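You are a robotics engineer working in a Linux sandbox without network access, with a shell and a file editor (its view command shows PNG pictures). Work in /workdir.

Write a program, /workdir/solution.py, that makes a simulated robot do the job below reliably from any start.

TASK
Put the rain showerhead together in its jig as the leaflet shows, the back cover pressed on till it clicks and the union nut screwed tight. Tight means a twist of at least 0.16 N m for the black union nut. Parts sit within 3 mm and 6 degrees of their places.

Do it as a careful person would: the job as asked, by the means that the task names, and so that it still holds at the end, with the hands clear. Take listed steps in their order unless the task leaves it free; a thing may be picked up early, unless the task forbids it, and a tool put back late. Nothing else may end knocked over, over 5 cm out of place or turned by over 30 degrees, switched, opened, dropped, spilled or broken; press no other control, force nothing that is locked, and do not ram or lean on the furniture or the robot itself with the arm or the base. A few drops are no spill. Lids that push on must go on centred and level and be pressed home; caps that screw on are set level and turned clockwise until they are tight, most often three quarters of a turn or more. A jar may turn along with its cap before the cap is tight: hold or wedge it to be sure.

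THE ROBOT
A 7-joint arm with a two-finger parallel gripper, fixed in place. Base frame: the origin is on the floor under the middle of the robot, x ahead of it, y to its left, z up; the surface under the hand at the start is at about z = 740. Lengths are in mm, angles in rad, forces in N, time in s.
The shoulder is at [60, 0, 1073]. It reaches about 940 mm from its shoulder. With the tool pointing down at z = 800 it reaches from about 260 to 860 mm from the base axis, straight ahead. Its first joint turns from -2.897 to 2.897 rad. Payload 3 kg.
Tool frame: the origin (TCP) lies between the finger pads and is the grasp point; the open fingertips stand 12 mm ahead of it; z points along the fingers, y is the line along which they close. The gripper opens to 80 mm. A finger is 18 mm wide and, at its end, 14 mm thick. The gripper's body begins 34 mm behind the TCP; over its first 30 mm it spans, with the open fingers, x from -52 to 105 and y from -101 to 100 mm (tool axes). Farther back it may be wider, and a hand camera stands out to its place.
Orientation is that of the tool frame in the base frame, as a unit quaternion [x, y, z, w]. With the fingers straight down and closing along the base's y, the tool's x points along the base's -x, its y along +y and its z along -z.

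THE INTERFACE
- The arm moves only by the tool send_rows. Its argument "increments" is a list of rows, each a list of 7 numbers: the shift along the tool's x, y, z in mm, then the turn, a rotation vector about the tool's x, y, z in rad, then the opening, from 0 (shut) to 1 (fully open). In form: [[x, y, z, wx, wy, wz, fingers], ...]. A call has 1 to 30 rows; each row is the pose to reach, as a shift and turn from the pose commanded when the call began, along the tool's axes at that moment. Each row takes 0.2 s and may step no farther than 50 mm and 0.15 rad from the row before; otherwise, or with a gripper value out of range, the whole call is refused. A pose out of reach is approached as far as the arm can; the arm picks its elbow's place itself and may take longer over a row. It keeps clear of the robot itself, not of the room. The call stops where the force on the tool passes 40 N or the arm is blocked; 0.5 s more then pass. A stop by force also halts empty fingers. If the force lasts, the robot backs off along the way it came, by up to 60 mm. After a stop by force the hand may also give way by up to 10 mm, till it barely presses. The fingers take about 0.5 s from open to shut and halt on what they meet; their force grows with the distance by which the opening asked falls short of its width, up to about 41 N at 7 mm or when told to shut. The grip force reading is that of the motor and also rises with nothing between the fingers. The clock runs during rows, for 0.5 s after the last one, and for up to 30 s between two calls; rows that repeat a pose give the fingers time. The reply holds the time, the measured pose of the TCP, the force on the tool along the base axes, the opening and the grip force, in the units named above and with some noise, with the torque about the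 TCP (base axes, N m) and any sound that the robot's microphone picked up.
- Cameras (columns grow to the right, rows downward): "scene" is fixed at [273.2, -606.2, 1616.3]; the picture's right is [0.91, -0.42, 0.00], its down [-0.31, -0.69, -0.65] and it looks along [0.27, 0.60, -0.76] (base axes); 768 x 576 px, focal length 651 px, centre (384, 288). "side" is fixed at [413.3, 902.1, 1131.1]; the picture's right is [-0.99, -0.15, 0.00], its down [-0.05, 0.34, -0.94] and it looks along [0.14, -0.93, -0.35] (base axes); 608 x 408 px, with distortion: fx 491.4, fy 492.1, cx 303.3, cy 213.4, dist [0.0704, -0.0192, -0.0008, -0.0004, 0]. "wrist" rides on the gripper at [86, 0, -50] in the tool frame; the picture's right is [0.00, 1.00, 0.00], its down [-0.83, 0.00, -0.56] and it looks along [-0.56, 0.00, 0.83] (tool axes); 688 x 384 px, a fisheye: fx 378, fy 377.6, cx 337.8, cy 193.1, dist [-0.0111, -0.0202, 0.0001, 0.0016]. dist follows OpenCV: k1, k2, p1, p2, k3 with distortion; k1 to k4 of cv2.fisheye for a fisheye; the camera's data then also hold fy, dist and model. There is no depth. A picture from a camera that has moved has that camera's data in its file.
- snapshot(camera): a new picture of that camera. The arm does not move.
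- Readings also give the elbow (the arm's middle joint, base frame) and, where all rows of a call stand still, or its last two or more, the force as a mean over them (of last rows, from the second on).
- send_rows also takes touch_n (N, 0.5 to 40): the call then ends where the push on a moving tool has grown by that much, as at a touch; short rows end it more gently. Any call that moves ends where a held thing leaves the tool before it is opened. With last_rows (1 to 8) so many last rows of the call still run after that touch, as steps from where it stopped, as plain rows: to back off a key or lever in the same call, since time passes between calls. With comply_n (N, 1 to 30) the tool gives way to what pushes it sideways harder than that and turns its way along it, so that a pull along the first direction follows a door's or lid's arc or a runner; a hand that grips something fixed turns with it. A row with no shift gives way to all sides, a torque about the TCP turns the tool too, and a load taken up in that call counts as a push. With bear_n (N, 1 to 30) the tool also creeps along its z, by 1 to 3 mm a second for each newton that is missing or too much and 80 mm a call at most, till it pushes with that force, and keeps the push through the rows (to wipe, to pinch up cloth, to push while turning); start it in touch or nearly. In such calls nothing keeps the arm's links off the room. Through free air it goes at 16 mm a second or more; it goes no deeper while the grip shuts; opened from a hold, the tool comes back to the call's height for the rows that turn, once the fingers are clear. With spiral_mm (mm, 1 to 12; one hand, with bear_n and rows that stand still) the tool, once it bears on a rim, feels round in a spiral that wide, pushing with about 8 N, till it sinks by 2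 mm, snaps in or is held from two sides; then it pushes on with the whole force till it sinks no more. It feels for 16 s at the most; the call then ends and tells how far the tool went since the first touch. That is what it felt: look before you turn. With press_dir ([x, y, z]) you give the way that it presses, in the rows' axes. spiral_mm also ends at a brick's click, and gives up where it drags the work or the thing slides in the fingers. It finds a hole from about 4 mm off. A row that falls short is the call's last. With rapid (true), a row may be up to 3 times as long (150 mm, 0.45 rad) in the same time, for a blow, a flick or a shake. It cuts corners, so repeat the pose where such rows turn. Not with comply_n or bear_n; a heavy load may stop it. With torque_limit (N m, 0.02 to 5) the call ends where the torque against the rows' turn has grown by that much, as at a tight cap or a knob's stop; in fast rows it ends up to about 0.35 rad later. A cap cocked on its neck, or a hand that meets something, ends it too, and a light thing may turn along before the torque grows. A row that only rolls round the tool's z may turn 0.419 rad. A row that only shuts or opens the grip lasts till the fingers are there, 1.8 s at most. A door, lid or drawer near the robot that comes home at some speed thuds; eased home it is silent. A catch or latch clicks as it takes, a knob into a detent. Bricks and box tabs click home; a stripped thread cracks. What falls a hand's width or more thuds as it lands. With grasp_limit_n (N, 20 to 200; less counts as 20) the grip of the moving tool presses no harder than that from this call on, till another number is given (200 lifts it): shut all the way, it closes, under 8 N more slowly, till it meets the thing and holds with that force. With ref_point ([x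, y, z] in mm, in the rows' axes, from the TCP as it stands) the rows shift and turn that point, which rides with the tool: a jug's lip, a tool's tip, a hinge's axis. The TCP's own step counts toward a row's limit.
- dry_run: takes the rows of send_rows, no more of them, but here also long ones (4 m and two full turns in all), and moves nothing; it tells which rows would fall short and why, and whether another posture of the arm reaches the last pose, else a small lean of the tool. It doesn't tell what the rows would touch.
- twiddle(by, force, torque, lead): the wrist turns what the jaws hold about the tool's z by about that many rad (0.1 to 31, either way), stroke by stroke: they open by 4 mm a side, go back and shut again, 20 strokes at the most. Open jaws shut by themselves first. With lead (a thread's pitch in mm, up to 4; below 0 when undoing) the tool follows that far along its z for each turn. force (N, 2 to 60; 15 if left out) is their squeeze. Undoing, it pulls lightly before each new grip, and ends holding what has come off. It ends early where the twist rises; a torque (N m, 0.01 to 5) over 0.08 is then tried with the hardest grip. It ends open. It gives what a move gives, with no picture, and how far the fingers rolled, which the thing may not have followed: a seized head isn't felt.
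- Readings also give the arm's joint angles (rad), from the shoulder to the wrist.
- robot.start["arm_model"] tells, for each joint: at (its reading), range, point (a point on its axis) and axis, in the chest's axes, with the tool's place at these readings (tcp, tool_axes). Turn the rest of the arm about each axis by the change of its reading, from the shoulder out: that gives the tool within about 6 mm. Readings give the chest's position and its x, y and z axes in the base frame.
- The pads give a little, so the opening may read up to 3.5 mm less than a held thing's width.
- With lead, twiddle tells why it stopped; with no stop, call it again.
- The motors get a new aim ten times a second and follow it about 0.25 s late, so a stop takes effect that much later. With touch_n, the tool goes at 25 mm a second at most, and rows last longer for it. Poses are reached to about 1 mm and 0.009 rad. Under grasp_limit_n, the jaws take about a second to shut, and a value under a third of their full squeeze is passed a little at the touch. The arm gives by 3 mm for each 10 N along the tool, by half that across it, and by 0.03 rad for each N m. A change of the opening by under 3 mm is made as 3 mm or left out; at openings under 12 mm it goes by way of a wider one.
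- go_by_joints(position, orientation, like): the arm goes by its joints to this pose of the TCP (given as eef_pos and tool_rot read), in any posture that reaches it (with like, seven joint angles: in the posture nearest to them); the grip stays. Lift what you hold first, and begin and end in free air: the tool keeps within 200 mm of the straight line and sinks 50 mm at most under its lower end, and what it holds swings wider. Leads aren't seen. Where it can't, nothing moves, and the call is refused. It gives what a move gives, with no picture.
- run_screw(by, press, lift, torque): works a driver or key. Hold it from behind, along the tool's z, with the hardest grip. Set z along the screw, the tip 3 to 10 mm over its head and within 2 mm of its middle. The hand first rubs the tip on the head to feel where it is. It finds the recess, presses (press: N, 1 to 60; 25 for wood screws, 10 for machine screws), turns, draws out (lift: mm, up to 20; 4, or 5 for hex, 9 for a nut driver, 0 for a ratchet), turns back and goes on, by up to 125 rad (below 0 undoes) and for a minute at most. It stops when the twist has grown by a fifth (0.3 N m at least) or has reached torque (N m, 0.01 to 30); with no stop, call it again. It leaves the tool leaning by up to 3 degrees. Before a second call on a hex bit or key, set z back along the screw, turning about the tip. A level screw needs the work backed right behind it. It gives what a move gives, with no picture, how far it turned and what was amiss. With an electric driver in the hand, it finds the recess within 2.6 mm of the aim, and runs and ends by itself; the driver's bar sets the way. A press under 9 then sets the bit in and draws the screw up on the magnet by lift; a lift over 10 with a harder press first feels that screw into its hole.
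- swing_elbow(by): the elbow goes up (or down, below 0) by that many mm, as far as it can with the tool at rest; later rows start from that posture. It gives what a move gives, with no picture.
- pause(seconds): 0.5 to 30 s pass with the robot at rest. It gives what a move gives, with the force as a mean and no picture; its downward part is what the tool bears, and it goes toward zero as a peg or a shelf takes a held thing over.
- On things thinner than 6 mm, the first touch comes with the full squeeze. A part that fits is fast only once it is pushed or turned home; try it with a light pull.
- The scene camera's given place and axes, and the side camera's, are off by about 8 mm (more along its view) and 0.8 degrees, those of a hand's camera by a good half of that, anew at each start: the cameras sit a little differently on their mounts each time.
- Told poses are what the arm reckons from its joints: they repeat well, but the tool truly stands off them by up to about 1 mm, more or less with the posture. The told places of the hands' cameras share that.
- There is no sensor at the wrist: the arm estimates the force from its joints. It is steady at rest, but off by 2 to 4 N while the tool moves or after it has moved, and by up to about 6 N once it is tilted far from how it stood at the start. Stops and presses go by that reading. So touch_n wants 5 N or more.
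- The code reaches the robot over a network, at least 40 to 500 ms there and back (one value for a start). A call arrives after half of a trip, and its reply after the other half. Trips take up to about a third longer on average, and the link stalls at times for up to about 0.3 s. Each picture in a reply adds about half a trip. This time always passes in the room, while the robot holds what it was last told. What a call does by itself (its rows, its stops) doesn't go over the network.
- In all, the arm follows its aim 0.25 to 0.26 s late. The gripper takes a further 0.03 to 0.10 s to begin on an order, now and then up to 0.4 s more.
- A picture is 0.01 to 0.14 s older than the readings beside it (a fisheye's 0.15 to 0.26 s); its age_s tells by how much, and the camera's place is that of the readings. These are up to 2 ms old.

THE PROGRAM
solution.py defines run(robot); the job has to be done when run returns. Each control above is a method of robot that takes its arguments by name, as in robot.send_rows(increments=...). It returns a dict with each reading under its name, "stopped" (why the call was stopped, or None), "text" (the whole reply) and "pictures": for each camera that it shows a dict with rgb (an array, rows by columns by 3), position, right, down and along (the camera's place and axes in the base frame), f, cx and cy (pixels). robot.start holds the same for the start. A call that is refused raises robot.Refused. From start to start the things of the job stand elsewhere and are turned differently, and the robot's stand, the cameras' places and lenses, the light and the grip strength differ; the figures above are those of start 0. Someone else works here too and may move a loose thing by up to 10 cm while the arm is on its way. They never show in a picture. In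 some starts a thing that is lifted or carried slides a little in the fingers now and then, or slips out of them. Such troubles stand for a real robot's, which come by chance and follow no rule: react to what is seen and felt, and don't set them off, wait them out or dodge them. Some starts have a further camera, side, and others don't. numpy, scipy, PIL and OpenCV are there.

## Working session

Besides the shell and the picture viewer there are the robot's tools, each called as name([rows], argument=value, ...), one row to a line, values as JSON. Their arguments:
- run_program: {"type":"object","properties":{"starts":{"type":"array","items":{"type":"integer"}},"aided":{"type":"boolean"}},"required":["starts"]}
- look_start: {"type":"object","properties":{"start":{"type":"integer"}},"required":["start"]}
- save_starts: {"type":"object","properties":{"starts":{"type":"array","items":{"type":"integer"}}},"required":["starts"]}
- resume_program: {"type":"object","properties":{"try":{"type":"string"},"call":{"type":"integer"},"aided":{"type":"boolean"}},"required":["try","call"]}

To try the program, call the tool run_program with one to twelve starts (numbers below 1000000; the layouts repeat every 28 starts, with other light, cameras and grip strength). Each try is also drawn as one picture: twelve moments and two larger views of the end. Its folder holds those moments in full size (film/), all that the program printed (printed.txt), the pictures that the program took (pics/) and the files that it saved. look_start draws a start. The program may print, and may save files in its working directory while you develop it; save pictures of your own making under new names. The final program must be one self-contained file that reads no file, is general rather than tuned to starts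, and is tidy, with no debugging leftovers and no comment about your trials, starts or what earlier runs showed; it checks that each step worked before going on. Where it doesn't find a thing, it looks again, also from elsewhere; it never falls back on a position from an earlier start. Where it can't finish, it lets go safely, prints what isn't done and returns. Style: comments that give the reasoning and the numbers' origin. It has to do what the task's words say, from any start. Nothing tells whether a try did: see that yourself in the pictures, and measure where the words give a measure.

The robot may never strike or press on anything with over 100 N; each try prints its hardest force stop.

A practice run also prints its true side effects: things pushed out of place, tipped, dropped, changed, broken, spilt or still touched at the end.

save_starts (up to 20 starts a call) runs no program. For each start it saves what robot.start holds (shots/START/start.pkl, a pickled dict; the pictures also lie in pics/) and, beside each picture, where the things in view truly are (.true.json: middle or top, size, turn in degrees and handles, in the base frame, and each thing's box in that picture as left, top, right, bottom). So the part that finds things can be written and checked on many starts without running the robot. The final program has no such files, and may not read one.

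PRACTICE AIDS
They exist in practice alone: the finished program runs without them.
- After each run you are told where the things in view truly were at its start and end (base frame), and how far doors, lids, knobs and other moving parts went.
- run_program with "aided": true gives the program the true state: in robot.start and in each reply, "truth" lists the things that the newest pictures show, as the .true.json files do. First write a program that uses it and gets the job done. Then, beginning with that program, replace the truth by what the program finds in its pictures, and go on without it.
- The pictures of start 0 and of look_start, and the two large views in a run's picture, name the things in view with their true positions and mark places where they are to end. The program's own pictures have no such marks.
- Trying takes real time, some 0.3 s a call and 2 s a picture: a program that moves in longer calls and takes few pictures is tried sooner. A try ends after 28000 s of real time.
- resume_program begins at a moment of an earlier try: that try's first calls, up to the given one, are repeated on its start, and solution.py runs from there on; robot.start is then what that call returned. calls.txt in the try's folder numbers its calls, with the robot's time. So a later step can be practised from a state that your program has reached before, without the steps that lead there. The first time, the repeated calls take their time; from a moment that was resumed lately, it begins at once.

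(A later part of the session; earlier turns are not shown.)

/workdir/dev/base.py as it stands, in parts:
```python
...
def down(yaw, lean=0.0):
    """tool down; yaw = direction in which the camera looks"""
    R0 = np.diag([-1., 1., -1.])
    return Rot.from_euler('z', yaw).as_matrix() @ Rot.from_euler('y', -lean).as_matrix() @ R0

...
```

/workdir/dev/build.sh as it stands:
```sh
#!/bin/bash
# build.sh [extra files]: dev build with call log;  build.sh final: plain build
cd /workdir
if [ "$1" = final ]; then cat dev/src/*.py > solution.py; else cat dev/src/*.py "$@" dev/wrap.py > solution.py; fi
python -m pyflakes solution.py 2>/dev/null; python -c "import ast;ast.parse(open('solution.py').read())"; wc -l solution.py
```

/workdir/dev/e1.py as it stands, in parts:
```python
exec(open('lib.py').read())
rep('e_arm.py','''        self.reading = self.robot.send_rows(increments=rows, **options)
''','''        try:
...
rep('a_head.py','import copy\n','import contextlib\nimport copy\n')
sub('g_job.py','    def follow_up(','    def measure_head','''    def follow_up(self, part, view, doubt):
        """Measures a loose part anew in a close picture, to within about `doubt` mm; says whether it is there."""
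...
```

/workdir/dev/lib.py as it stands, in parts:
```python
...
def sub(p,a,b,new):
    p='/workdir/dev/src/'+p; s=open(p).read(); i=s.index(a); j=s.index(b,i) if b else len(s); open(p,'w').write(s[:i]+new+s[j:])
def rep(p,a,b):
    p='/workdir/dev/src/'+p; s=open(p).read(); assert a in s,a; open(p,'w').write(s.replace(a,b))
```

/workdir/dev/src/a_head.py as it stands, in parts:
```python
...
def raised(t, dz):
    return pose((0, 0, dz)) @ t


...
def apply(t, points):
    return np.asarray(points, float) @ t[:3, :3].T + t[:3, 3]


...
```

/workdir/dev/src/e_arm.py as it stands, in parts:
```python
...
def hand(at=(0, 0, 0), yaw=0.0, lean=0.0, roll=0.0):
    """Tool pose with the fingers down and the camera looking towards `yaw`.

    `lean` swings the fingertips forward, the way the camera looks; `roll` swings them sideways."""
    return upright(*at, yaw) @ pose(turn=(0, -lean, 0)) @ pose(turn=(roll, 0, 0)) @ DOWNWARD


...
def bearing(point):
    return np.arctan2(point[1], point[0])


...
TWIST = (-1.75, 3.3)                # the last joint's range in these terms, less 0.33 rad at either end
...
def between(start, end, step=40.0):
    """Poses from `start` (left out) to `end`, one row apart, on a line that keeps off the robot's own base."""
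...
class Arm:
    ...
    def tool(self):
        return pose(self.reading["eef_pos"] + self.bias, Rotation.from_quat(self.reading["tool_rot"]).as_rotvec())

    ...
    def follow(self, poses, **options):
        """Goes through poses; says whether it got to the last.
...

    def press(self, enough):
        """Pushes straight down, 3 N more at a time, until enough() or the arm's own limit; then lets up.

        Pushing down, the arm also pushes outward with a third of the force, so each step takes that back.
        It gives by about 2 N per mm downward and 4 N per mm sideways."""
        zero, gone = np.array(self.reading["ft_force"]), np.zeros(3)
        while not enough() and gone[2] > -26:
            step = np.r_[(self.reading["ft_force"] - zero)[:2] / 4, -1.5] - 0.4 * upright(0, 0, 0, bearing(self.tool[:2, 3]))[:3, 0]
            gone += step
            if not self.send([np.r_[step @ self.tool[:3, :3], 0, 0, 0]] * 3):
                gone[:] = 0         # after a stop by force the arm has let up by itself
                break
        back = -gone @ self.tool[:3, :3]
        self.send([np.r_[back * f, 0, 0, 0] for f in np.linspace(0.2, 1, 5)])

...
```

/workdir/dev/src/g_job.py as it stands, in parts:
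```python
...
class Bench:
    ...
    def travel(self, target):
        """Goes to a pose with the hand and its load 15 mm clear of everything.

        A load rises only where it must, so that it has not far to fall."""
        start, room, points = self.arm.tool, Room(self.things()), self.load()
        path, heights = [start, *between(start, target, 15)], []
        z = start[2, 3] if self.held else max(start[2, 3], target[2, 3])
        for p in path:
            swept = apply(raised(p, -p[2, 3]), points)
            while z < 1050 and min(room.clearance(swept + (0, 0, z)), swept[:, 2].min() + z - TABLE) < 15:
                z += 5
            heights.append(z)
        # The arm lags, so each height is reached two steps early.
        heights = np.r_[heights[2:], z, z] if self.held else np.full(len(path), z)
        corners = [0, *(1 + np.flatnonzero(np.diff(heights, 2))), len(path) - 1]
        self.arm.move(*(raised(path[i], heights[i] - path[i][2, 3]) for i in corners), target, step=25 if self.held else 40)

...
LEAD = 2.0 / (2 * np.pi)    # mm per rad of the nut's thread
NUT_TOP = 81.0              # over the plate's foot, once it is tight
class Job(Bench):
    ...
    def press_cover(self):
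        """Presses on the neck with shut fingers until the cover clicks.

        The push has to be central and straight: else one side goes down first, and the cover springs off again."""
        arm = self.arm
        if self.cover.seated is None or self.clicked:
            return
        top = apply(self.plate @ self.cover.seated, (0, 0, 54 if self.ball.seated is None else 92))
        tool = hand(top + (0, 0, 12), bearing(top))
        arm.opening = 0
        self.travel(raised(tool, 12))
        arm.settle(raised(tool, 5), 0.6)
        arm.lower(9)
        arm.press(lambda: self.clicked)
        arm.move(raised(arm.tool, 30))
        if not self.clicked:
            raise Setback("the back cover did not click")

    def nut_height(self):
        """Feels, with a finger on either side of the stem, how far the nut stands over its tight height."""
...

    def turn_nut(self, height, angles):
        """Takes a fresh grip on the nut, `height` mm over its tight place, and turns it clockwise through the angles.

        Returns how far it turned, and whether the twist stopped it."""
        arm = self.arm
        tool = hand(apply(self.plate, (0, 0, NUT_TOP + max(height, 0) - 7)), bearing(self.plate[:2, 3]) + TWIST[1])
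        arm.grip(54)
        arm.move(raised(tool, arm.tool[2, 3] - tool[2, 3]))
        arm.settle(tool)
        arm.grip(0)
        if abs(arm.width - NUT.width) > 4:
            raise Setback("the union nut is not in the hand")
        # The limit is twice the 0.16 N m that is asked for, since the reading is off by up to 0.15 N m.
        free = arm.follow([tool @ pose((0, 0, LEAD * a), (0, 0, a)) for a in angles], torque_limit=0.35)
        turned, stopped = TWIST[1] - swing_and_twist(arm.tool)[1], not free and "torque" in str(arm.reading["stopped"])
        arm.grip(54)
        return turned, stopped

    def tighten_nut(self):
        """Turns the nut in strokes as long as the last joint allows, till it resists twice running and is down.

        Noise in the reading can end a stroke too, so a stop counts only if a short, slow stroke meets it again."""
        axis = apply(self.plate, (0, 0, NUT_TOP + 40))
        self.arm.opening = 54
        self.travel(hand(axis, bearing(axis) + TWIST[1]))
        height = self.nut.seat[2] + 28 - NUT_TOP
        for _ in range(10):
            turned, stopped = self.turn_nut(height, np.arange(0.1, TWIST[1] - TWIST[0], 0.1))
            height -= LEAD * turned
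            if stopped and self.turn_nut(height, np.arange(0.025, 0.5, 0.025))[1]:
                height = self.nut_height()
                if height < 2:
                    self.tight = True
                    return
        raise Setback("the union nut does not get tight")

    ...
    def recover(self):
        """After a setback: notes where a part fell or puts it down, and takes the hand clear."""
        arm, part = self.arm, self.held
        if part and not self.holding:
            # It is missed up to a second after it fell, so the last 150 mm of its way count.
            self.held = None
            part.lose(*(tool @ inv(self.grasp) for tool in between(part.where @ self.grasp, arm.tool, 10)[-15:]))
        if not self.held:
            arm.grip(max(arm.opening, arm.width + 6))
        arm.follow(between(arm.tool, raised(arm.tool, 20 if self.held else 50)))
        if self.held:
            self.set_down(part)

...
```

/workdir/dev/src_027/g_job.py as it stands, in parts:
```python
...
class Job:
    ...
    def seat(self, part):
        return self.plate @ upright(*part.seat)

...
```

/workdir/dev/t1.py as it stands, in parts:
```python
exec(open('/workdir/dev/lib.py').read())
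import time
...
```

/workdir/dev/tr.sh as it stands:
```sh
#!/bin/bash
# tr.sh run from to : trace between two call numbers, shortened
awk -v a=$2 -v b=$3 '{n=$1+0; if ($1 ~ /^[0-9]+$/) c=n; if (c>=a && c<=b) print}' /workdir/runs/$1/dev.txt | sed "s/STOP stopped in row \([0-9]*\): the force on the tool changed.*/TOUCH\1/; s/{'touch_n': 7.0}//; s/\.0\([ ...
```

```bash
cd /workdir/dev; cat > /tmp/ed.py <<'EOF'
exec(open('/workdir/dev/lib.py').read())
rep('g_job.py','''        z = start[2, 3] if self.held else max(start[2, 3], target[2, 3])
''','''        # The arm reaches farthest at about z = 900, where its wrist is level with the shoulder.
        z = start[2, 3] if self.held else np.median([start[2, 3], target[2, 3], 900])
''')
sub('e_arm.py','    def press(self, enough):','            step = np.r_[','''    def press(self, enough):
        """Pushes straight down, 3 N more at a time, until two steps after enough() or the arm's own limit; then lets up.

        Pushing down, the arm also pushes outward with a third of the force, so each step takes that back.
        It gives by about 2 N per mm downward and 4 N per mm sideways."""
        zero, gone, further = np.array(self.reading["ft_force"]), np.zeros(3), 2
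        while further and gone[2] > -26:
            further -= enough()
''')
rep('g_job.py','''        The push has to be central and straight: else one side goes down first, and the cover springs off again."""''',
'''        The push has to be central, straight and kept up past the click: with one side down only, the cover springs off again."""''')
rep('g_job.py','def turn_nut(self, height, angles):','def turn_nut(self, height, angles, limit):')
rep('g_job.py','''        # The limit is twice the 0.16 N m that is asked for, since the reading is off by up to 0.15 N m.
''','')
rep('g_job.py','torque_limit=0.35)','torque_limit=limit)')
sub('g_job.py','    def tighten_nut(self):','                height = self.nut_height()','''    def tighten_nut(self):
        """Turns the nut in strokes as long as the last joint allows, till it resists twice running and is down.

        The twist reading is off by up to 0.15 N m and its noise can end a stroke, so a stop counts only
        if a short, slow stroke then meets 0.55 N m: well over the 0.16 N m asked for, and harmless to the thread."""
        axis = apply(self.plate, (0, 0, NUT_TOP + 40))
        self.arm.opening = 54
        self.travel(hand(axis, bearing(axis) + TWIST[1]))
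        height = self.nut.seat[2] + 28 - NUT_TOP
        for _ in range(10):
            turned, stopped = self.turn_nut(height, np.arange(0.1, TWIST[1] - TWIST[0], 0.1), 0.35)
            height -= LEAD * turned
            if stopped and self.turn_nut(height, np.arange(0.025, 0.6, 0.025), 0.55)[1]:
''')
rep('g_job.py','''        arm.follow(between(arm.tool, raised(arm.tool, 20 if self.held else 50)))
''','''        if arm.tool[2, 3] < 900:
            arm.follow(between(arm.tool, raised(arm.tool, 20 if self.held else 50)))
''')
EOF
python /tmp/ed.py; ./build.sh; grep -n "def press" -A22 src/e_arm.py
```

```text
1572 solution.py
159:    def press(self, enough):
160-        """Pushes straight down, 3 N more at a time, until two steps after enough() or the arm's own limit; then lets up.
161-
162-        Pushing down, the arm also pushes outward with a third of the force, so each step takes that back.
163-        It gives by about 2 N per mm downward and 4 N per mm sideways."""
164-        zero, gone, further = np.array(self.reading["ft_force"]), np.zeros(3), 2
165-        while further and gone[2] > -26:
166-            further -= enough()
167-            step = np.r_[(self.reading["ft_force"] - zero)[:2] / 4, -1.5] - 0.4 * upright(0, 0, 0, bearing(self.tool[:2, 3]))[:3, 0]
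168-            gone += step
169-            if not self.send([np.r_[step @ self.tool[:3, :3], 0, 0, 0]] * 3):
170-                gone[:] = 0         # after a stop by force the arm has let up by itself
171-                break
172-        back = -gone @ self.tool[:3, :3]
173-        self.send([np.r_[back * f, 0, 0, 0] for f in np.linspace(0.2, 1, 5)])
174-
175-    def grip(self, opening, **options):
176-        self.opening = float(np.clip(opening, 0, 80))
177-        self.send([np.zeros(6)] * 2, **options)
178-
179-    def look(self):
180-        reply = self.robot.snapshot(camera="wrist")
181-        self.heard += str(reply.get("heard", ""))
```

```bash
cd /workdir/dev; sed -i 's/np.arange(0.025, 0.6, 0.025), 0.55/np.linspace(0.03, 0.6, 20), 0.55/' src/g_job.py; ./build.sh
```

```text
1572 solution.py
```

run_program(starts=[20,21,28,29,30,31,32,33], aided=true)

```text
start 20: the program ran to its end; ended at 643 s after 318 calls; force stops 0; side effects: none; picture: runs/034_start20/film.png
truly, at the start (base frame, mm): grey nozzle strip middle [436.0, 143.0, 747.0], turned 75.0 degrees; blue nozzle strip middle [586.0, 480.0, 747.0], turned -111.0 degrees; blue nozzle strip middle [355.0, 335.0, 747.0], turned -100.0 degrees; grey nozzle strip middle [715.0, 418.0, 747.0], turned 115.0 degrees; white water spreader middle [503.0, 653.0, 745.0], turned -174.0 degrees; green flow limiter middle [421.0, 323.0, 746.0], turned -55.0 degrees; red strainer washer middle [599.0, -2.0, 745.0], turned -93.0 degrees; chrome ball joint middle [664.0, 25.0, 762.0], turned -54.0 degrees; shower back cover middle [857.0, -88.0, 766.0], turned 133.0 degrees; black union nut middle [639.0, -154.0, 754.0], turned 43.0 degrees
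truly, at the end (base frame, mm): grey nozzle strip middle [706.0, 207.0, 761.0], turned 90.0 degrees; blue nozzle strip middle [619.0, 207.0, 761.0], turned -90.0 degrees; blue nozzle strip middle [667.0, 207.0, 761.0], turned -90.0 degrees; grey nozzle strip middle [580.0, 207.0, 761.0], turned 90.0 degrees; white water spreader middle [643.0, 207.0, 774.0], turned 89.0 degrees; green flow limiter middle [643.0, 207.0, 792.0], turned -68.0 degrees; red strainer washer middle [643.0, 207.0, 803.0], turned -74.0 degrees; chrome ball joint middle [643.0, 207.0, 830.0], turned -29.0 degrees; shower back cover middle [643.0, 207.0, 788.0], turned 180.0 degrees; black union nut middle [643.0, 207.0, 817.0], turned 72.0 degrees; shower face plate middle [643.0, 207.0, 764.0], turned -90.0 degrees; showerhead leaflet middle [918.0, 305.0, 873.0], turned -91.0 degrees
Setback: the arm did not get through (stopped in row 5: the held thing left the tool; the commanded pose is now the measured one).
The showerhead is together and its nut is tight.

start 21: the program ran to its end; ended at 602 s after 299 calls; force stops 0; side effects: none; picture: runs/034_start21/film.png
truly, at the start (base frame, mm): grey nozzle strip middle [414.0, 36.0, 747.0], turned 107.0 degrees; blue nozzle strip middle [779.0, -1.0, 747.0], turned 92.0 degrees; blue nozzle strip middle [593.0, 114.0, 747.0], turned -67.0 degrees; grey nozzle strip middle [690.0, 144.0, 747.0], turned -108.0 degrees; white water spreader middle [523.0, 317.0, 745.0], turned 178.0 degrees; green flow limiter middle [521.0, -385.0, 746.0], turned -168.0 degrees; red strainer washer middle [494.0, -309.0, 745.0], turned -148.0 degrees; chrome ball joint middle [461.0, -123.0, 762.0], turned 27.0 degrees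; shower back cover middle [839.0, -408.0, 766.0], turned -86.0 degrees; black union nut middle [562.0, -282.0, 754.0], turned -14.0 degrees; shower face plate middle [643.0, -94.0, 764.0], turned -90.0 degrees
truly, at the end (base frame, mm): grey nozzle strip middle [706.0, -94.0, 761.0], turned 90.0 degrees; blue nozzle strip middle [619.0, -94.0, 761.0], turned -90.0 degrees; blue nozzle strip middle [667.0, -94.0, 761.0], turned -90.0 degrees; grey nozzle strip middle [580.0, -94.0, 761.0], turned -90.0 degrees; white water spreader middle [643.0, -94.0, 774.0], turned 90.0 degrees; green flow limiter middle [642.0, -94.0, 792.0], turned -138.0 degrees; red strainer washer middle [643.0, -94.0, 803.0], turned -122.0 degrees; chrome ball joint middle [643.0, -94.0, 830.0], turned 27.0 degrees; shower back cover middle [643.0, -94.0, 788.0], turned -90.0 degrees; black union nut middle [643.0, -94.0, 817.0], turned 1.0 degrees; shower face plate middle [643.0, -94.0, 764.0], turned -90.0 degrees; showerhead leaflet middle [923.0, 7.0, 873.0], turned -87.0 degrees
The showerhead is together and its nut is tight.

start 28: the program ran to its end; ended at 706 s after 315 calls; force stops 0; side effects: none; picture: runs/034_start28/film.png
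truly, at the start (base frame, mm): grey nozzle strip middle [481.0, 260.0, 747.0], turned 135.0 degrees; blue nozzle strip middle [609.0, 227.0, 747.0], turned -98.0 degrees; blue nozzle strip middle [485.0, 82.0, 747.0], turned -116.0 degrees; grey nozzle strip middle [710.0, 229.0, 747.0], turned 105.0 degrees; white water spreader middle [499.0, 401.0, 745.0], turned 99.0 degrees; green flow limiter middle [417.0, -190.0, 746.0], turned 107.0 degrees; red strainer washer middle [698.0, -163.0, 745.0], turned 150.0 degrees; chrome ball joint middle [472.0, -70.0, 762.0], turned -150.0 degrees; shower back cover middle [624.0, -354.0, 766.0], turned -97.0 degrees; black union nut middle [637.0, -145.0, 754.0], turned 134.0 degrees
truly, at the end (base frame, mm): grey nozzle strip middle [580.0, 7.0, 761.0], turned 90.0 degrees; blue nozzle strip middle [667.0, 6.0, 761.0], turned -90.0 degrees; blue nozzle strip middle [619.0, 7.0, 761.0], turned -90.0 degrees; grey nozzle strip middle [706.0, 6.0, 761.0], turned 90.0 degrees; white water spreader middle [643.0, 6.0, 774.0], turned 90.0 degrees; green flow limiter middle [643.0, 6.0, 792.0], turned 135.0 degrees; red strainer washer middle [643.0, 6.0, 803.0], turned -120.0 degrees; chrome ball joint middle [643.0, 6.0, 830.0], turned -135.0 degrees; shower back cover middle [643.0, 6.0, 788.0], turned -90.0 degrees; black union nut middle [643.0, 6.0, 817.0], turned 104.0 degrees; shower face plate middle [643.0, 6.0, 764.0], turned -90.0 degrees; showerhead leaflet middle [945.0, 130.0, 873.0], turned -89.0 degrees
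Setback: the arm did not get through (stopped in row 5: the held thing left the tool; the commanded pose is now the measured one).
Setback: the hand met something on the way down to the spreader.
The showerhead is together and its nut is tight.

start 29: the program ran to its end; ended at 615 s after 310 calls; force stops 0; side effects: none; picture: runs/034_start29/film.png
truly, at the start (base frame, mm): grey nozzle strip middle [470.0, 409.0, 747.0], turned 67.0 degrees; blue nozzle strip middle [653.0, 433.0, 747.0], turned -92.0 degrees; blue nozzle strip middle [572.0, 418.0, 747.0], turned -97.0 degrees; grey nozzle strip middle [731.0, 404.0, 747.0], turned 80.0 degrees; white water spreader middle [629.0, 593.0, 745.0], turned 59.0 degrees; green flow limiter middle [652.0, 15.0, 746.0], turned 162.0 degrees; red strainer washer middle [588.0, 39.0, 745.0], turned -140.0 degrees; chrome ball joint middle [578.0, -14.0, 762.0], turned 90.0 degrees; shower back cover middle [850.0, -46.0, 766.0], turned -78.0 degrees; black union nut middle [470.0, 198.0, 754.0], turned -174.0 degrees; shower face plate middle [643.0, 206.0, 764.0], turned -90.0 degrees
truly, at the end (base frame, mm): grey nozzle strip middle [706.0, 206.0, 761.0], turned 90.0 degrees; blue nozzle strip middle [667.0, 206.0, 761.0], turned -90.0 degrees; blue nozzle strip middle [619.0, 206.0, 761.0], turned -90.0 degrees; grey nozzle strip middle [580.0, 206.0, 761.0], turned 90.0 degrees; white water spreader middle [643.0, 207.0, 774.0], turned 90.0 degrees; green flow limiter middle [643.0, 207.0, 792.0], turned 160.0 degrees; red strainer washer middle [642.0, 207.0, 803.0], turned -156.0 degrees; chrome ball joint middle [643.0, 207.0, 830.0], turned 120.0 degrees; shower back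 cover middle [643.0, 206.0, 788.0], turned -90.0 degrees; black union nut middle [643.0, 206.0, 817.0], turned -175.0 degrees; shower face plate middle [643.0, 206.0, 764.0], turned -90.0 degrees; showerhead leaflet middle [903.0, 351.0, 873.0], turned -92.0 degrees
The showerhead is together and its nut is tight.

start 30: the program ran to its end; ended at 586 s after 284 calls; force stops 0; side effects: none; picture: runs/034_start30/film.png
truly, at the start (base frame, mm): grey nozzle strip middle [421.0, 250.0, 747.0], turned 90.0 degrees; blue nozzle strip middle [687.0, 124.0, 747.0], turned -94.0 degrees; blue nozzle strip middle [557.0, 106.0, 747.0], turned 64.0 degrees; grey nozzle strip middle [778.0, -8.0, 747.0], turned 93.0 degrees; white water spreader middle [548.0, 328.0, 745.0], turned 134.0 degrees; green flow limiter middle [853.0, -277.0, 746.0], turned -74.0 degrees; red strainer washer middle [454.0, -274.0, 745.0], turned 30.0 degrees; chrome ball joint middle [493.0, -405.0, 762.0], turned 132.0 degrees; shower back cover middle [683.0, -301.0, 766.0], turned -177.0 degrees; black union nut middle [478.0, -152.0, 754.0], turned -159.0 degrees; shower face plate middle [643.0, -94.0, 764.0], turned -90.0 degrees; showerhead leaflet middle [931.0, 41.0, 873.0], turned -84.0 degrees
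truly, at the end (base frame, mm): grey nozzle strip middle [706.0, -94.0, 761.0], turned 90.0 degrees; blue nozzle strip middle [667.0, -93.0, 761.0], turned -90.0 degrees; blue nozzle strip middle [619.0, -93.0, 761.0], turned 90.0 degrees; grey nozzle strip middle [580.0, -93.0, 761.0], turned 90.0 degrees; white water spreader middle [643.0, -93.0, 774.0], turned 90.0 degrees; green flow limiter middle [642.0, -94.0, 792.0], turned -59.0 degrees; red strainer washer middle [643.0, -93.0, 803.0], turned 60.0 degrees; chrome ball joint middle [643.0, -93.0, 830.0], turned 162.0 degrees; shower back cover middle [643.0, -93.0, 788.0], turned 180.0 degrees; black union nut middle [643.0, -93.0, 817.0], turned -144.0 degrees; shower face plate middle [643.0, -93.0, 764.0], turned -90.0 degrees; showerhead leaflet middle [931.0, 41.0, 873.0], turned -84.0 degrees
The showerhead is together and its nut is tight.

start 31: the program ran to its end; ended at 619 s after 288 calls; force stops 0; side effects: none; picture: runs/034_start31/film.png
truly, at the start (base frame, mm): grey nozzle strip middle [383.0, 139.0, 747.0], turned 100.0 degrees; blue nozzle strip middle [452.0, -36.0, 747.0], turned 94.0 degrees; blue nozzle strip middle [666.0, 104.0, 747.0], turned -90.0 degrees; grey nozzle strip middle [716.0, 116.0, 747.0], turned -86.0 degrees; white water spreader middle [627.0, 317.0, 745.0], turned -132.0 degrees; green flow limiter middle [487.0, -193.0, 746.0], turned -129.0 degrees; red strainer washer middle [527.0, -405.0, 745.0], turned -70.0 degrees; chrome ball joint middle [767.0, -526.0, 762.0], turned 114.0 degrees; shower back cover middle [661.0, -384.0, 766.0], turned -11.0 degrees; black union nut middle [631.0, -566.0, 754.0], turned -18.0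 degrees
truly, at the end (base frame, mm): grey nozzle strip middle [706.0, -143.0, 761.0], turned 90.0 degrees; blue nozzle strip middle [619.0, -144.0, 761.0], turned 90.0 degrees; blue nozzle strip middle [667.0, -144.0, 761.0], turned -90.0 degrees; grey nozzle strip middle [580.0, -143.0, 761.0], turned -90.0 degrees; white water spreader middle [643.0, -143.0, 774.0], turned 90.0 degrees; green flow limiter middle [642.0, -143.0, 792.0], turned -116.0 degrees; red strainer washer middle [643.0, -144.0, 803.0], turned -45.0 degrees; chrome ball joint middle [643.0, -143.0, 830.0], turned 159.0 degrees; shower back cover middle [643.0, -144.0, 788.0], turned 0.0 degrees; black union nut middle [643.0, -144.0, 817.0], turned 32.0 degrees; shower face plate middle [643.0, -144.0, 764.0], turned -90.0 degrees; showerhead leaflet middle [905.0, -17.0, 873.0], turned -83.0 degrees
The showerhead is together and its nut is tight.

start 32: the program ran to its end; ended at 573 s after 283 calls; force stops 0; side effects: none; picture: runs/034_start32/film.png
truly, at the start (base frame, mm): grey nozzle strip middle [477.0, 308.0, 747.0], turned 11.0 degrees; blue nozzle strip middle [664.0, 359.0, 747.0], turned -81.0 degrees; blue nozzle strip middle [595.0, 331.0, 747.0], turned -89.0 degrees; grey nozzle strip middle [754.0, 339.0, 747.0], turned -73.0 degrees; white water spreader middle [555.0, 511.0, 745.0], turned 4.0 degrees; green flow limiter middle [537.0, -168.0, 746.0], turned 103.0 degrees; red strainer washer middle [633.0, -70.0, 745.0], turned 42.0 degrees; chrome ball joint middle [445.0, 137.0, 762.0], turned -77.0 degrees; shower back cover middle [892.0, -150.0, 766.0], turned 149.0 degrees; black union nut middle [467.0, -9.0, 754.0],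 turned -78.0 degrees
truly, at the end (base frame, mm): grey nozzle strip middle [706.0, 106.0, 761.0], turned 90.0 degrees; blue nozzle strip middle [619.0, 106.0, 761.0], turned -90.0 degrees; blue nozzle strip middle [667.0, 106.0, 761.0], turned -90.0 degrees; grey nozzle strip middle [580.0, 106.0, 761.0], turned -90.0 degrees; white water spreader middle [643.0, 106.0, 774.0], turned -90.0 degrees; green flow limiter middle [643.0, 107.0, 792.0], turned 133.0 degrees; red strainer washer middle [643.0, 106.0, 803.0], turned 8.0 degrees; chrome ball joint middle [643.0, 107.0, 830.0], turned -92.0 degrees; shower back cover middle [643.0, 106.0, 788.0], turned 180.0 degrees; black union nut middle [643.0, 106.0, 817.0], turned -63.0 degrees; shower face plate middle [643.0, 106.0, 764.0], turned -90.0 degrees; showerhead leaflet middle [938.0, 254.0, 873.0], turned -80.0 degrees
The showerhead is together and its nut is tight.

start 33: the program ran to its end; ended at 637 s after 331 calls; force stops 0; side effects: none; picture: runs/034_start33/film.png
truly, at the start (base frame, mm): grey nozzle strip middle [313.0, 597.0, 747.0], turned -127.0 degrees; blue nozzle strip middle [241.0, 436.0, 747.0], turned 48.0 degrees; blue nozzle strip middle [431.0, 610.0, 747.0], turned 45.0 degrees; grey nozzle strip middle [362.0, 723.0, 747.0], turned -50.0 degrees; white water spreader middle [201.0, 705.0, 745.0], turned 33.0 degrees; green flow limiter middle [358.0, 431.0, 746.0], turned -140.0 degrees; red strainer washer middle [478.0, 229.0, 745.0], turned -43.0 degrees; chrome ball joint middle [696.0, 138.0, 762.0], turned -153.0 degrees; shower back cover middle [713.0, 299.0, 766.0], turned 45.0 degrees; black union nut middle [677.0, 495.0, 754.0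], turned -14.0 degrees; shower face plate middle [486.0, 494.0, 764.0], turned -45.0 degrees
truly, at the end (base frame, mm): grey nozzle strip middle [531.0, 538.0, 761.0], turned -45.0 degrees; blue nozzle strip middle [503.0, 511.0, 761.0], turned 135.0 degrees; blue nozzle strip middle [469.0, 477.0, 761.0], turned -45.0 degrees; grey nozzle strip middle [441.0, 450.0, 761.0], turned -45.0 degrees; white water spreader middle [486.0, 495.0, 774.0], turned -45.0 degrees; green flow limiter middle [486.0, 495.0, 792.0], turned -112.0 degrees; red strainer washer middle [486.0, 494.0, 803.0], turned -14.0 degrees; chrome ball joint middle [486.0, 494.0, 830.0], turned -117.0 degrees; shower back cover middle [486.0, 494.0, 788.0], turned 45.0 degrees; black union nut middle [486.0, 494.0, 817.0], turned 16.0 degrees; shower face plate middle [486.0, 494.0, 764.0], turned -45.0 degrees; showerhead leaflet middle [642.0, 766.0, 873.0], turned -39.0 degrees
Setback: the arm did not get through (stopped in row 5: the held thing left the tool; the commanded pose is now the measured one).
Setback: the arm did not get through (stopped in row 5: the held thing left the tool; the commanded pose is now the measured one).
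The showerhead is together and its nut is tight.
```

```bash
cd /workdir/dev; python rep.py 034
```

```text
034_start20 F (9, 215) click [21] spirals [111, 215] nut ['0.1'] [(279, 8), (292, 4), (306, 4), (312, 3)] j3 1.06 heard [] gbj 1
    low follow:0.61@202chrome check_:0.56@144shower measur:0.58@200 inspec:0.59@237black
     123 SETBACK in put: the arm did not get through (stopped in row 5: the; 123 recover; 125 track_down back cover; 128 examine back cover
034_start21 F (11, 268) click [22] spirals [] nut ['0.0'] [(253, 19), (285, 7), (293, 11)] j3 0.76 heard [] gbj 1
    low follow:0.51@192chrome check_:0.66@134shower measur:0.59@173 inspec:0.59@225black
     34 slide_clear blue strip 3
034_start28 F (8, 190) click [26] spirals [60] nut ['0.1'] [(251, 12), (302, 16), (309, 8)] j3 1.00 heard [] gbj 1
    low follow:0.49@212chrome check_:0.63@75grey measur:0.58@194 inspec:0.48@243black
     91 SETBACK in put: the arm did not get through (stopped in row 5: the ; 91 recover; 93 track_down blue strip 3; 95 examine blue strip 3; 121 SETBACK in take: the hand met something on the way down to the spr; 121 recover; 123 track_down spreader; 125 examine spreader
034_start29 F (7, 259) click [21] spirals [131] nut ['0.4'] [(298, 3), (304, 3)] j3 0.94 heard [] gbj 1
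    low follow:0.55@205chrome check_:0.78@127white measur:0.59@186 inspec:0.5@238black
     68 track_down blue strip 3; 70 examine blue strip 3; 112 slide_clear spreader
034_start30 F (10, 266) click [24] spirals [] nut ['0.1'] [(273, 3), (278, 8)] j3 0.91 heard [] gbj 1
    low follow:0.66@184chrome check_:0.78@108white measur:0.6@89 inspec:0.6@217black
034_start31 F (8, 226) click [22] spirals [61] nut ['-0.5'] [(233, 3), (276, 5), (282, 7)] j3 1.94 heard [] gbj 1
    low follow:0.79@51blue check_:0.79@111white measur:0.59@92 inspec:0.5@216black
034_start32 F (7, 262) click [22] spirals [] nut ['0.1'] [(272, 3), (277, 6)] j3 0.69 heard [] gbj 0
    low follow:0.55@182chrome check_:0.76@109white measur:0.61@90 inspec:0.62@215black
034_start33 F (10, 275) click [27] spirals [138, 191, 243] nut ['0.1'] [(320, 3), (325, 3)] j3 0.94 heard [] gbj 0
    low follow:0.6@216chrome check_:0.75@100grey measur:0.65@118 inspec:0.48@266black
     51 slide_clear blue strip 3; 63 SETBACK in put: the arm did not get through (stopped in row 5: the ; 63 recover; 65 track_down blue strip 3; 67 examine blue strip 3; 222 SETBACK in put: the arm did not get through (stopped in row 5: the; 222 recover; 224 track_down ball joint; 226 examine ball joint
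```

```bash
cd /workdir/dev; ./tr.sh 034_start28 112 135 210; echo; ./tr.sh 034_start33 216 246 210
```

```text
 112 t=265 move<let_go<put n=5 p=[619.1,-14.6,832.2] F=[1.1,-0.6,1.7] w=12.8/0.1 
112 inspect blue strip 3
 113 t=267 move<travel<look_from n=6 p=[643.1,-14.5,871.3] F=[0.6,-0.2,2.3] w=12.8/0.0 
 114 FIT measure_head s=0.94 d=[0.2 -0.2 0.2 0.0 -0.0 0] 
 114 FIT inspect s=0.84 d=[0.2 -0.3 0.6 0.1 -0.1 0.1] est [618.6,6.1,762] true blue [619,7,761] -90.0 0 [754,769]
 seated [0.2 23.7 4.0 0.0 0.0 0.1]
114 take spreader
114 plan spreader
 plan: part [498.6 400.3 740.0 0.0 0.0 9.1] grasp [0.0 0.0 14.5 0.0 0.0 0] twist -0.52 reach 201
 115 t=272 move<travel<look_from n=18 p=[497.9,401.3,848.5] F=[1.3,-2.3,3.1] w=34.7/0.1 
 116 FIT follow_up s=1.00 d=[-0.1 -0.5 -0.1 -0.0 0.0 -0.1] est [498.6,399.8,745] true white [499,401,745] 99.0 0 [740,750]
 117 t=275 move<travel<look_from n=7 p=[499,400.7,789.7] F=[-0.1,-1.5,1.9] w=34.7/0.1 
 118 FIT follow_up s=1.00 d=[0.2 -0.0 -0.1 -0.0 -0.0 0] est [498.8,399.8,744.9] true white [499,401,745] 99.0 0 [740,750]
 119 t=277 move<settle<take n=2 p=[499.4,399.7,767.9] F=[2.4,-2.1,1.1] w=34.7/0.1 
 120 t=278 move<settle<take n=2 p=[499.6,400.8,768.2] F=[0.8,-1.5,1] w=34.7/0.0 
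 121 t=280 lower<take n=8 p=[499.6,401,762.3] F=[1,-1.2,3.4] w=34.7/0.1 TOUCH5
121 SETBACK in take: the hand met something on the way down to the spreader
121 recover
 122 t=282 grip<recover n=2 p=[499.6,401,762.3] F=[1,-1.2,3.4] w=40.8/0.0 
 123 t=283 recover<assemble n=2 p=[499.4,401.4,812.7] F=[0.9,-1.1,-0.4] w=40.8/0.0 
123 take spreader
123 track_down spreader
 124 t=288 move<travel<look_from n=18 p=[515.6,440.8,969.8] F=[2.4,0.1,1.6] w=79.8/0.0 
125 clues spreader
 -> ['[418.9 399.2 740.0 0.0 0.0 12]','[491.6 410.6 740.0 -0.0 -0.0 9]']
125 examine spreader
 126 t=292 move<travel<look_from n=11 p=[409.3,440.6,859.9] F=[0.6,-1.3,2.5] w=79.8/0.1 
 128 t=295 move<travel<look_from n=11 p=[428,364.5,862.8] F=[1.2,-1.4,0.4] w=79.8/0.1 
 -> True ('[422.4 399.8 740.0 0.0 0.0 9.1]','proper') [([423,400,745],99,0)] best [0.98,0.98,0.97,0.97]
129 plan spreader
 plan: part [422.4 399.8 740.0 0.0 0.0 9.1] grasp [0.0 0.0 14.5 0.0 0.0 0] twist -0.60 reach 235
 130 t=303 move<travel<look_from n=19 p=[422.4,401,849.4] F=[0.7,-1.3,1.7] w=34.7/0.1 
 131 FIT follow_up s=1.00 d=[-0.1 0.2 0.1 -0.0 0.0 -0] est [422.3,399.9,745.2] true white [423,400,745] 99.0 0 [740,750]
 132 t=306 move<travel<look_from n=7 p=[422.1,400.7,788.7] F=[1.8,-0.4,1.5] w=34.7/0.1 
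 133 FIT follow_up s=1.00 d=[0.2 -0.1 -0.2 0.0 -0.0 -0] est [422.5,399.9,744.9] true white [423,400,745] 99.0 0 [740,750]
 134 t=308 move<settle<take n=2 p=[423.8,400.4,768.2] F=[0.5,-2.6,4] w=34.7/0.0 
 135 t=309 move<settle<take n=2 p=[423,400.9,768.3] F=[1,-2.7,3.7] w=34.7/0.1 

 216 FIT follow_up s=0.60 d=[-1.5 2.4 -0.0 -0.0 0.0 0] est [692.4,137.4,762.1] true chrome [696,138,762] -153.0 0 [740,784]
 217 t=379 move<travel<look_from n=7 p=[693.5,137.2,819.1] F=[1.4,1.4,2.6] w=32.7/0.0 
 218 FIT follow_up s=0.77 d=[1.4 0.3 -0.1 0.0 -0.0 -0] est [693.5,138.4,762] true chrome [696,138,762] -153.0 0 [740,784]
 219 t=380 move<settle<take n=2 p=[694.6,137.7,797.7] F=[-1,0.8,1.3] w=32.7/0.0 
 220 t=382 lower<take n=7 p=[694.2,138.1,784.1] F=[0.8,1.1,1.3] w=32.7/0.1 
 221 t=384 grip<take n=2 p=[694.2,138.2,784.2] F=[0.6,1.4,1.6] w=18.9/33.8 
221 put ball joint
 222 t=385 move<travel<put n=20 p=[668.4,181.7,803.8] F=[1,1.2,0.8] w=0.0/27.0 STOP stopped in row 5: the held thing left the tool; the commanded pose is now the measured one 
222 SETBACK in put: the arm did not get through (stopped in row 5: the held thing left the tool; the commanded pose is now the measured one)
222 recover
 223 t=386 grip<recover n=2 p=[668.7,181.6,804.1] F=[1,1.3,0.7] w=6.0/0.1 
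 224 t=387 recover<assemble n=2 p=[668.4,181.7,853.8] F=[1.1,1.7,0.2] w=6.0/0.0 
224 take ball joint
224 track_down ball joint
 225 t=390 move<travel<look_from n=12 p=[698.2,212.6,971.1] F=[1.6,0.4,0.7] w=80.0/0.0 
226 clues ball joint
 -> ['[695.9 137.6 740.0 0.0 0.0 0]','[739.9 -120.4 740.0 0.0 0.0 0]','[761.9 -92.4 740.0 0.0 0.0 0]']
226 examine ball joint
 227 t=394 move<travel<look_from n=14 p=[688.7,178,860.1] F=[0.5,0.1,1.1] w=80.0/0.0 
 229 t=396 move<travel<look_from n=11 p=[703.9,101.4,863.1] F=[0.8,0.1,-0.1] w=80.0/0.1 
 -> True ('[694.7 139.7 740.0 0.0 0.0 -0]','proper') [([696,138,762],-157,0)] best [0.67,0.44,0.37,0.36]
230 plan ball joint
 plan: part [694.7 139.7 740.0 0.0 0.0 30] grasp [0.0 0.0 44.0 0.0 0.0 0] twist 0.33 reach 151
 231 t=403 move<travel<look_from n=15 p=[696.1,138.9,878.2] F=[1,0.2,1.5] w=32.6/0.1 
 232 FIT follow_up s=0.66 d=[-1.0 -0.7 0.1 0.0 -0.0 -0] est [694.2,138.6,762.2] true chrome [696,138,762] -157.0 0 [740,784]
 233 t=405 move<travel<look_from n=7 p=[695.9,139,819.2] F=[0.4,0.5,1.5] w=32.6/0.1 
 234 FIT follow_up s=0.77 d=[-0.3 0.3 -0.3 -0.0 -0.0 0] est [693.8,138.7,761.8] true chrome [696,138,762] -157.0 0 [740,784]
 235 t=406 move<settle<take n=2 p=[694.4,138.3,798] F=[1.3,-0.1,0.5] w=32.6/0.1 
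 236 t=408 lower<take n=8 p=[694.2,138.3,783.3] F=[0.9,0.8,2.2] w=32.6/0.0 
 237 t=410 grip<take n=2 p=[694.2,138.4,783.3] F=[0.7,1.1,2.3] w=18.9/33.7 
237 put ball joint
 238 t=414 move<travel<put n=20 p=[543.5,396.7,848.7] F=[1.5,-0.6,-1.4] w=18.9/34.4 
 239 t=418 move<travel<put n=13 p=[485.6,493.9,879.7] F=[0.7,-0.8,-0.8] w=18.9/34.5 
 240 FIT check_grip s=0.93 d=[0.4 0.3 0.3 -0.2 -0.1 -0] est [484.3,495.2,859] true chrome [486,495,859] -112.0 0 [837,881]
 240 FIT check_grip s=0.83 d=[0.2 0.3 3.5 -0.2 -0.2 -0] est [484.2,495,859.2] true chrome [486,495,859] -112.0 0 [837,881]
 240 FIT check_grip s=0.87 d=[0.7 0.3 0.4 -0.2 -0.8 -0] est [484.3,495.2,859.1] true chrome [486,495,859] -112.0 0 [837,881]
 240 FIT measure_head s=0.71 d=[0.3 -0.4 0.2 0.0 -0.0 0.1] 
 241 t=419 move<settle<sink_to n=2 p=[485.3,493.9,860.6] F=[0.7,0.5,0.4] w=18.9/34.1 
 242 t=420 lower<sink_to<put n=6 p=[485.3,493.9,855.1] F=[1.3,0.1,1.7] w=18.9/33.9 TOUCH6
 243 t=438 sink_to<put n=2 {'bear_n': 6,'spiral_mm': 4,'press_dir': [0.009632359928182907,-0.002690659211506435,0.9999499877469982]} p=[482.7,489.4,851.1] F=[4.9,-2.1,7.5] w=18.6/34.4 
 244 t=439 sink_to<put n=2 p=[482.8,489.4,851.1] F=[4,-1.1,6.1] w=18.6/34.0 
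 245 t=440 grip<let_go<put n=2 p=[482.7,489.4,851] F=[0.8,1.1,0.4] w=27.6/0.0 
 246 t=442 move<let_go<put n=5 p=[480.9,489.6,907.5] F=[0.5,1.7,-0.8] w=27.6/0.1 
246 inspect ball joint
```

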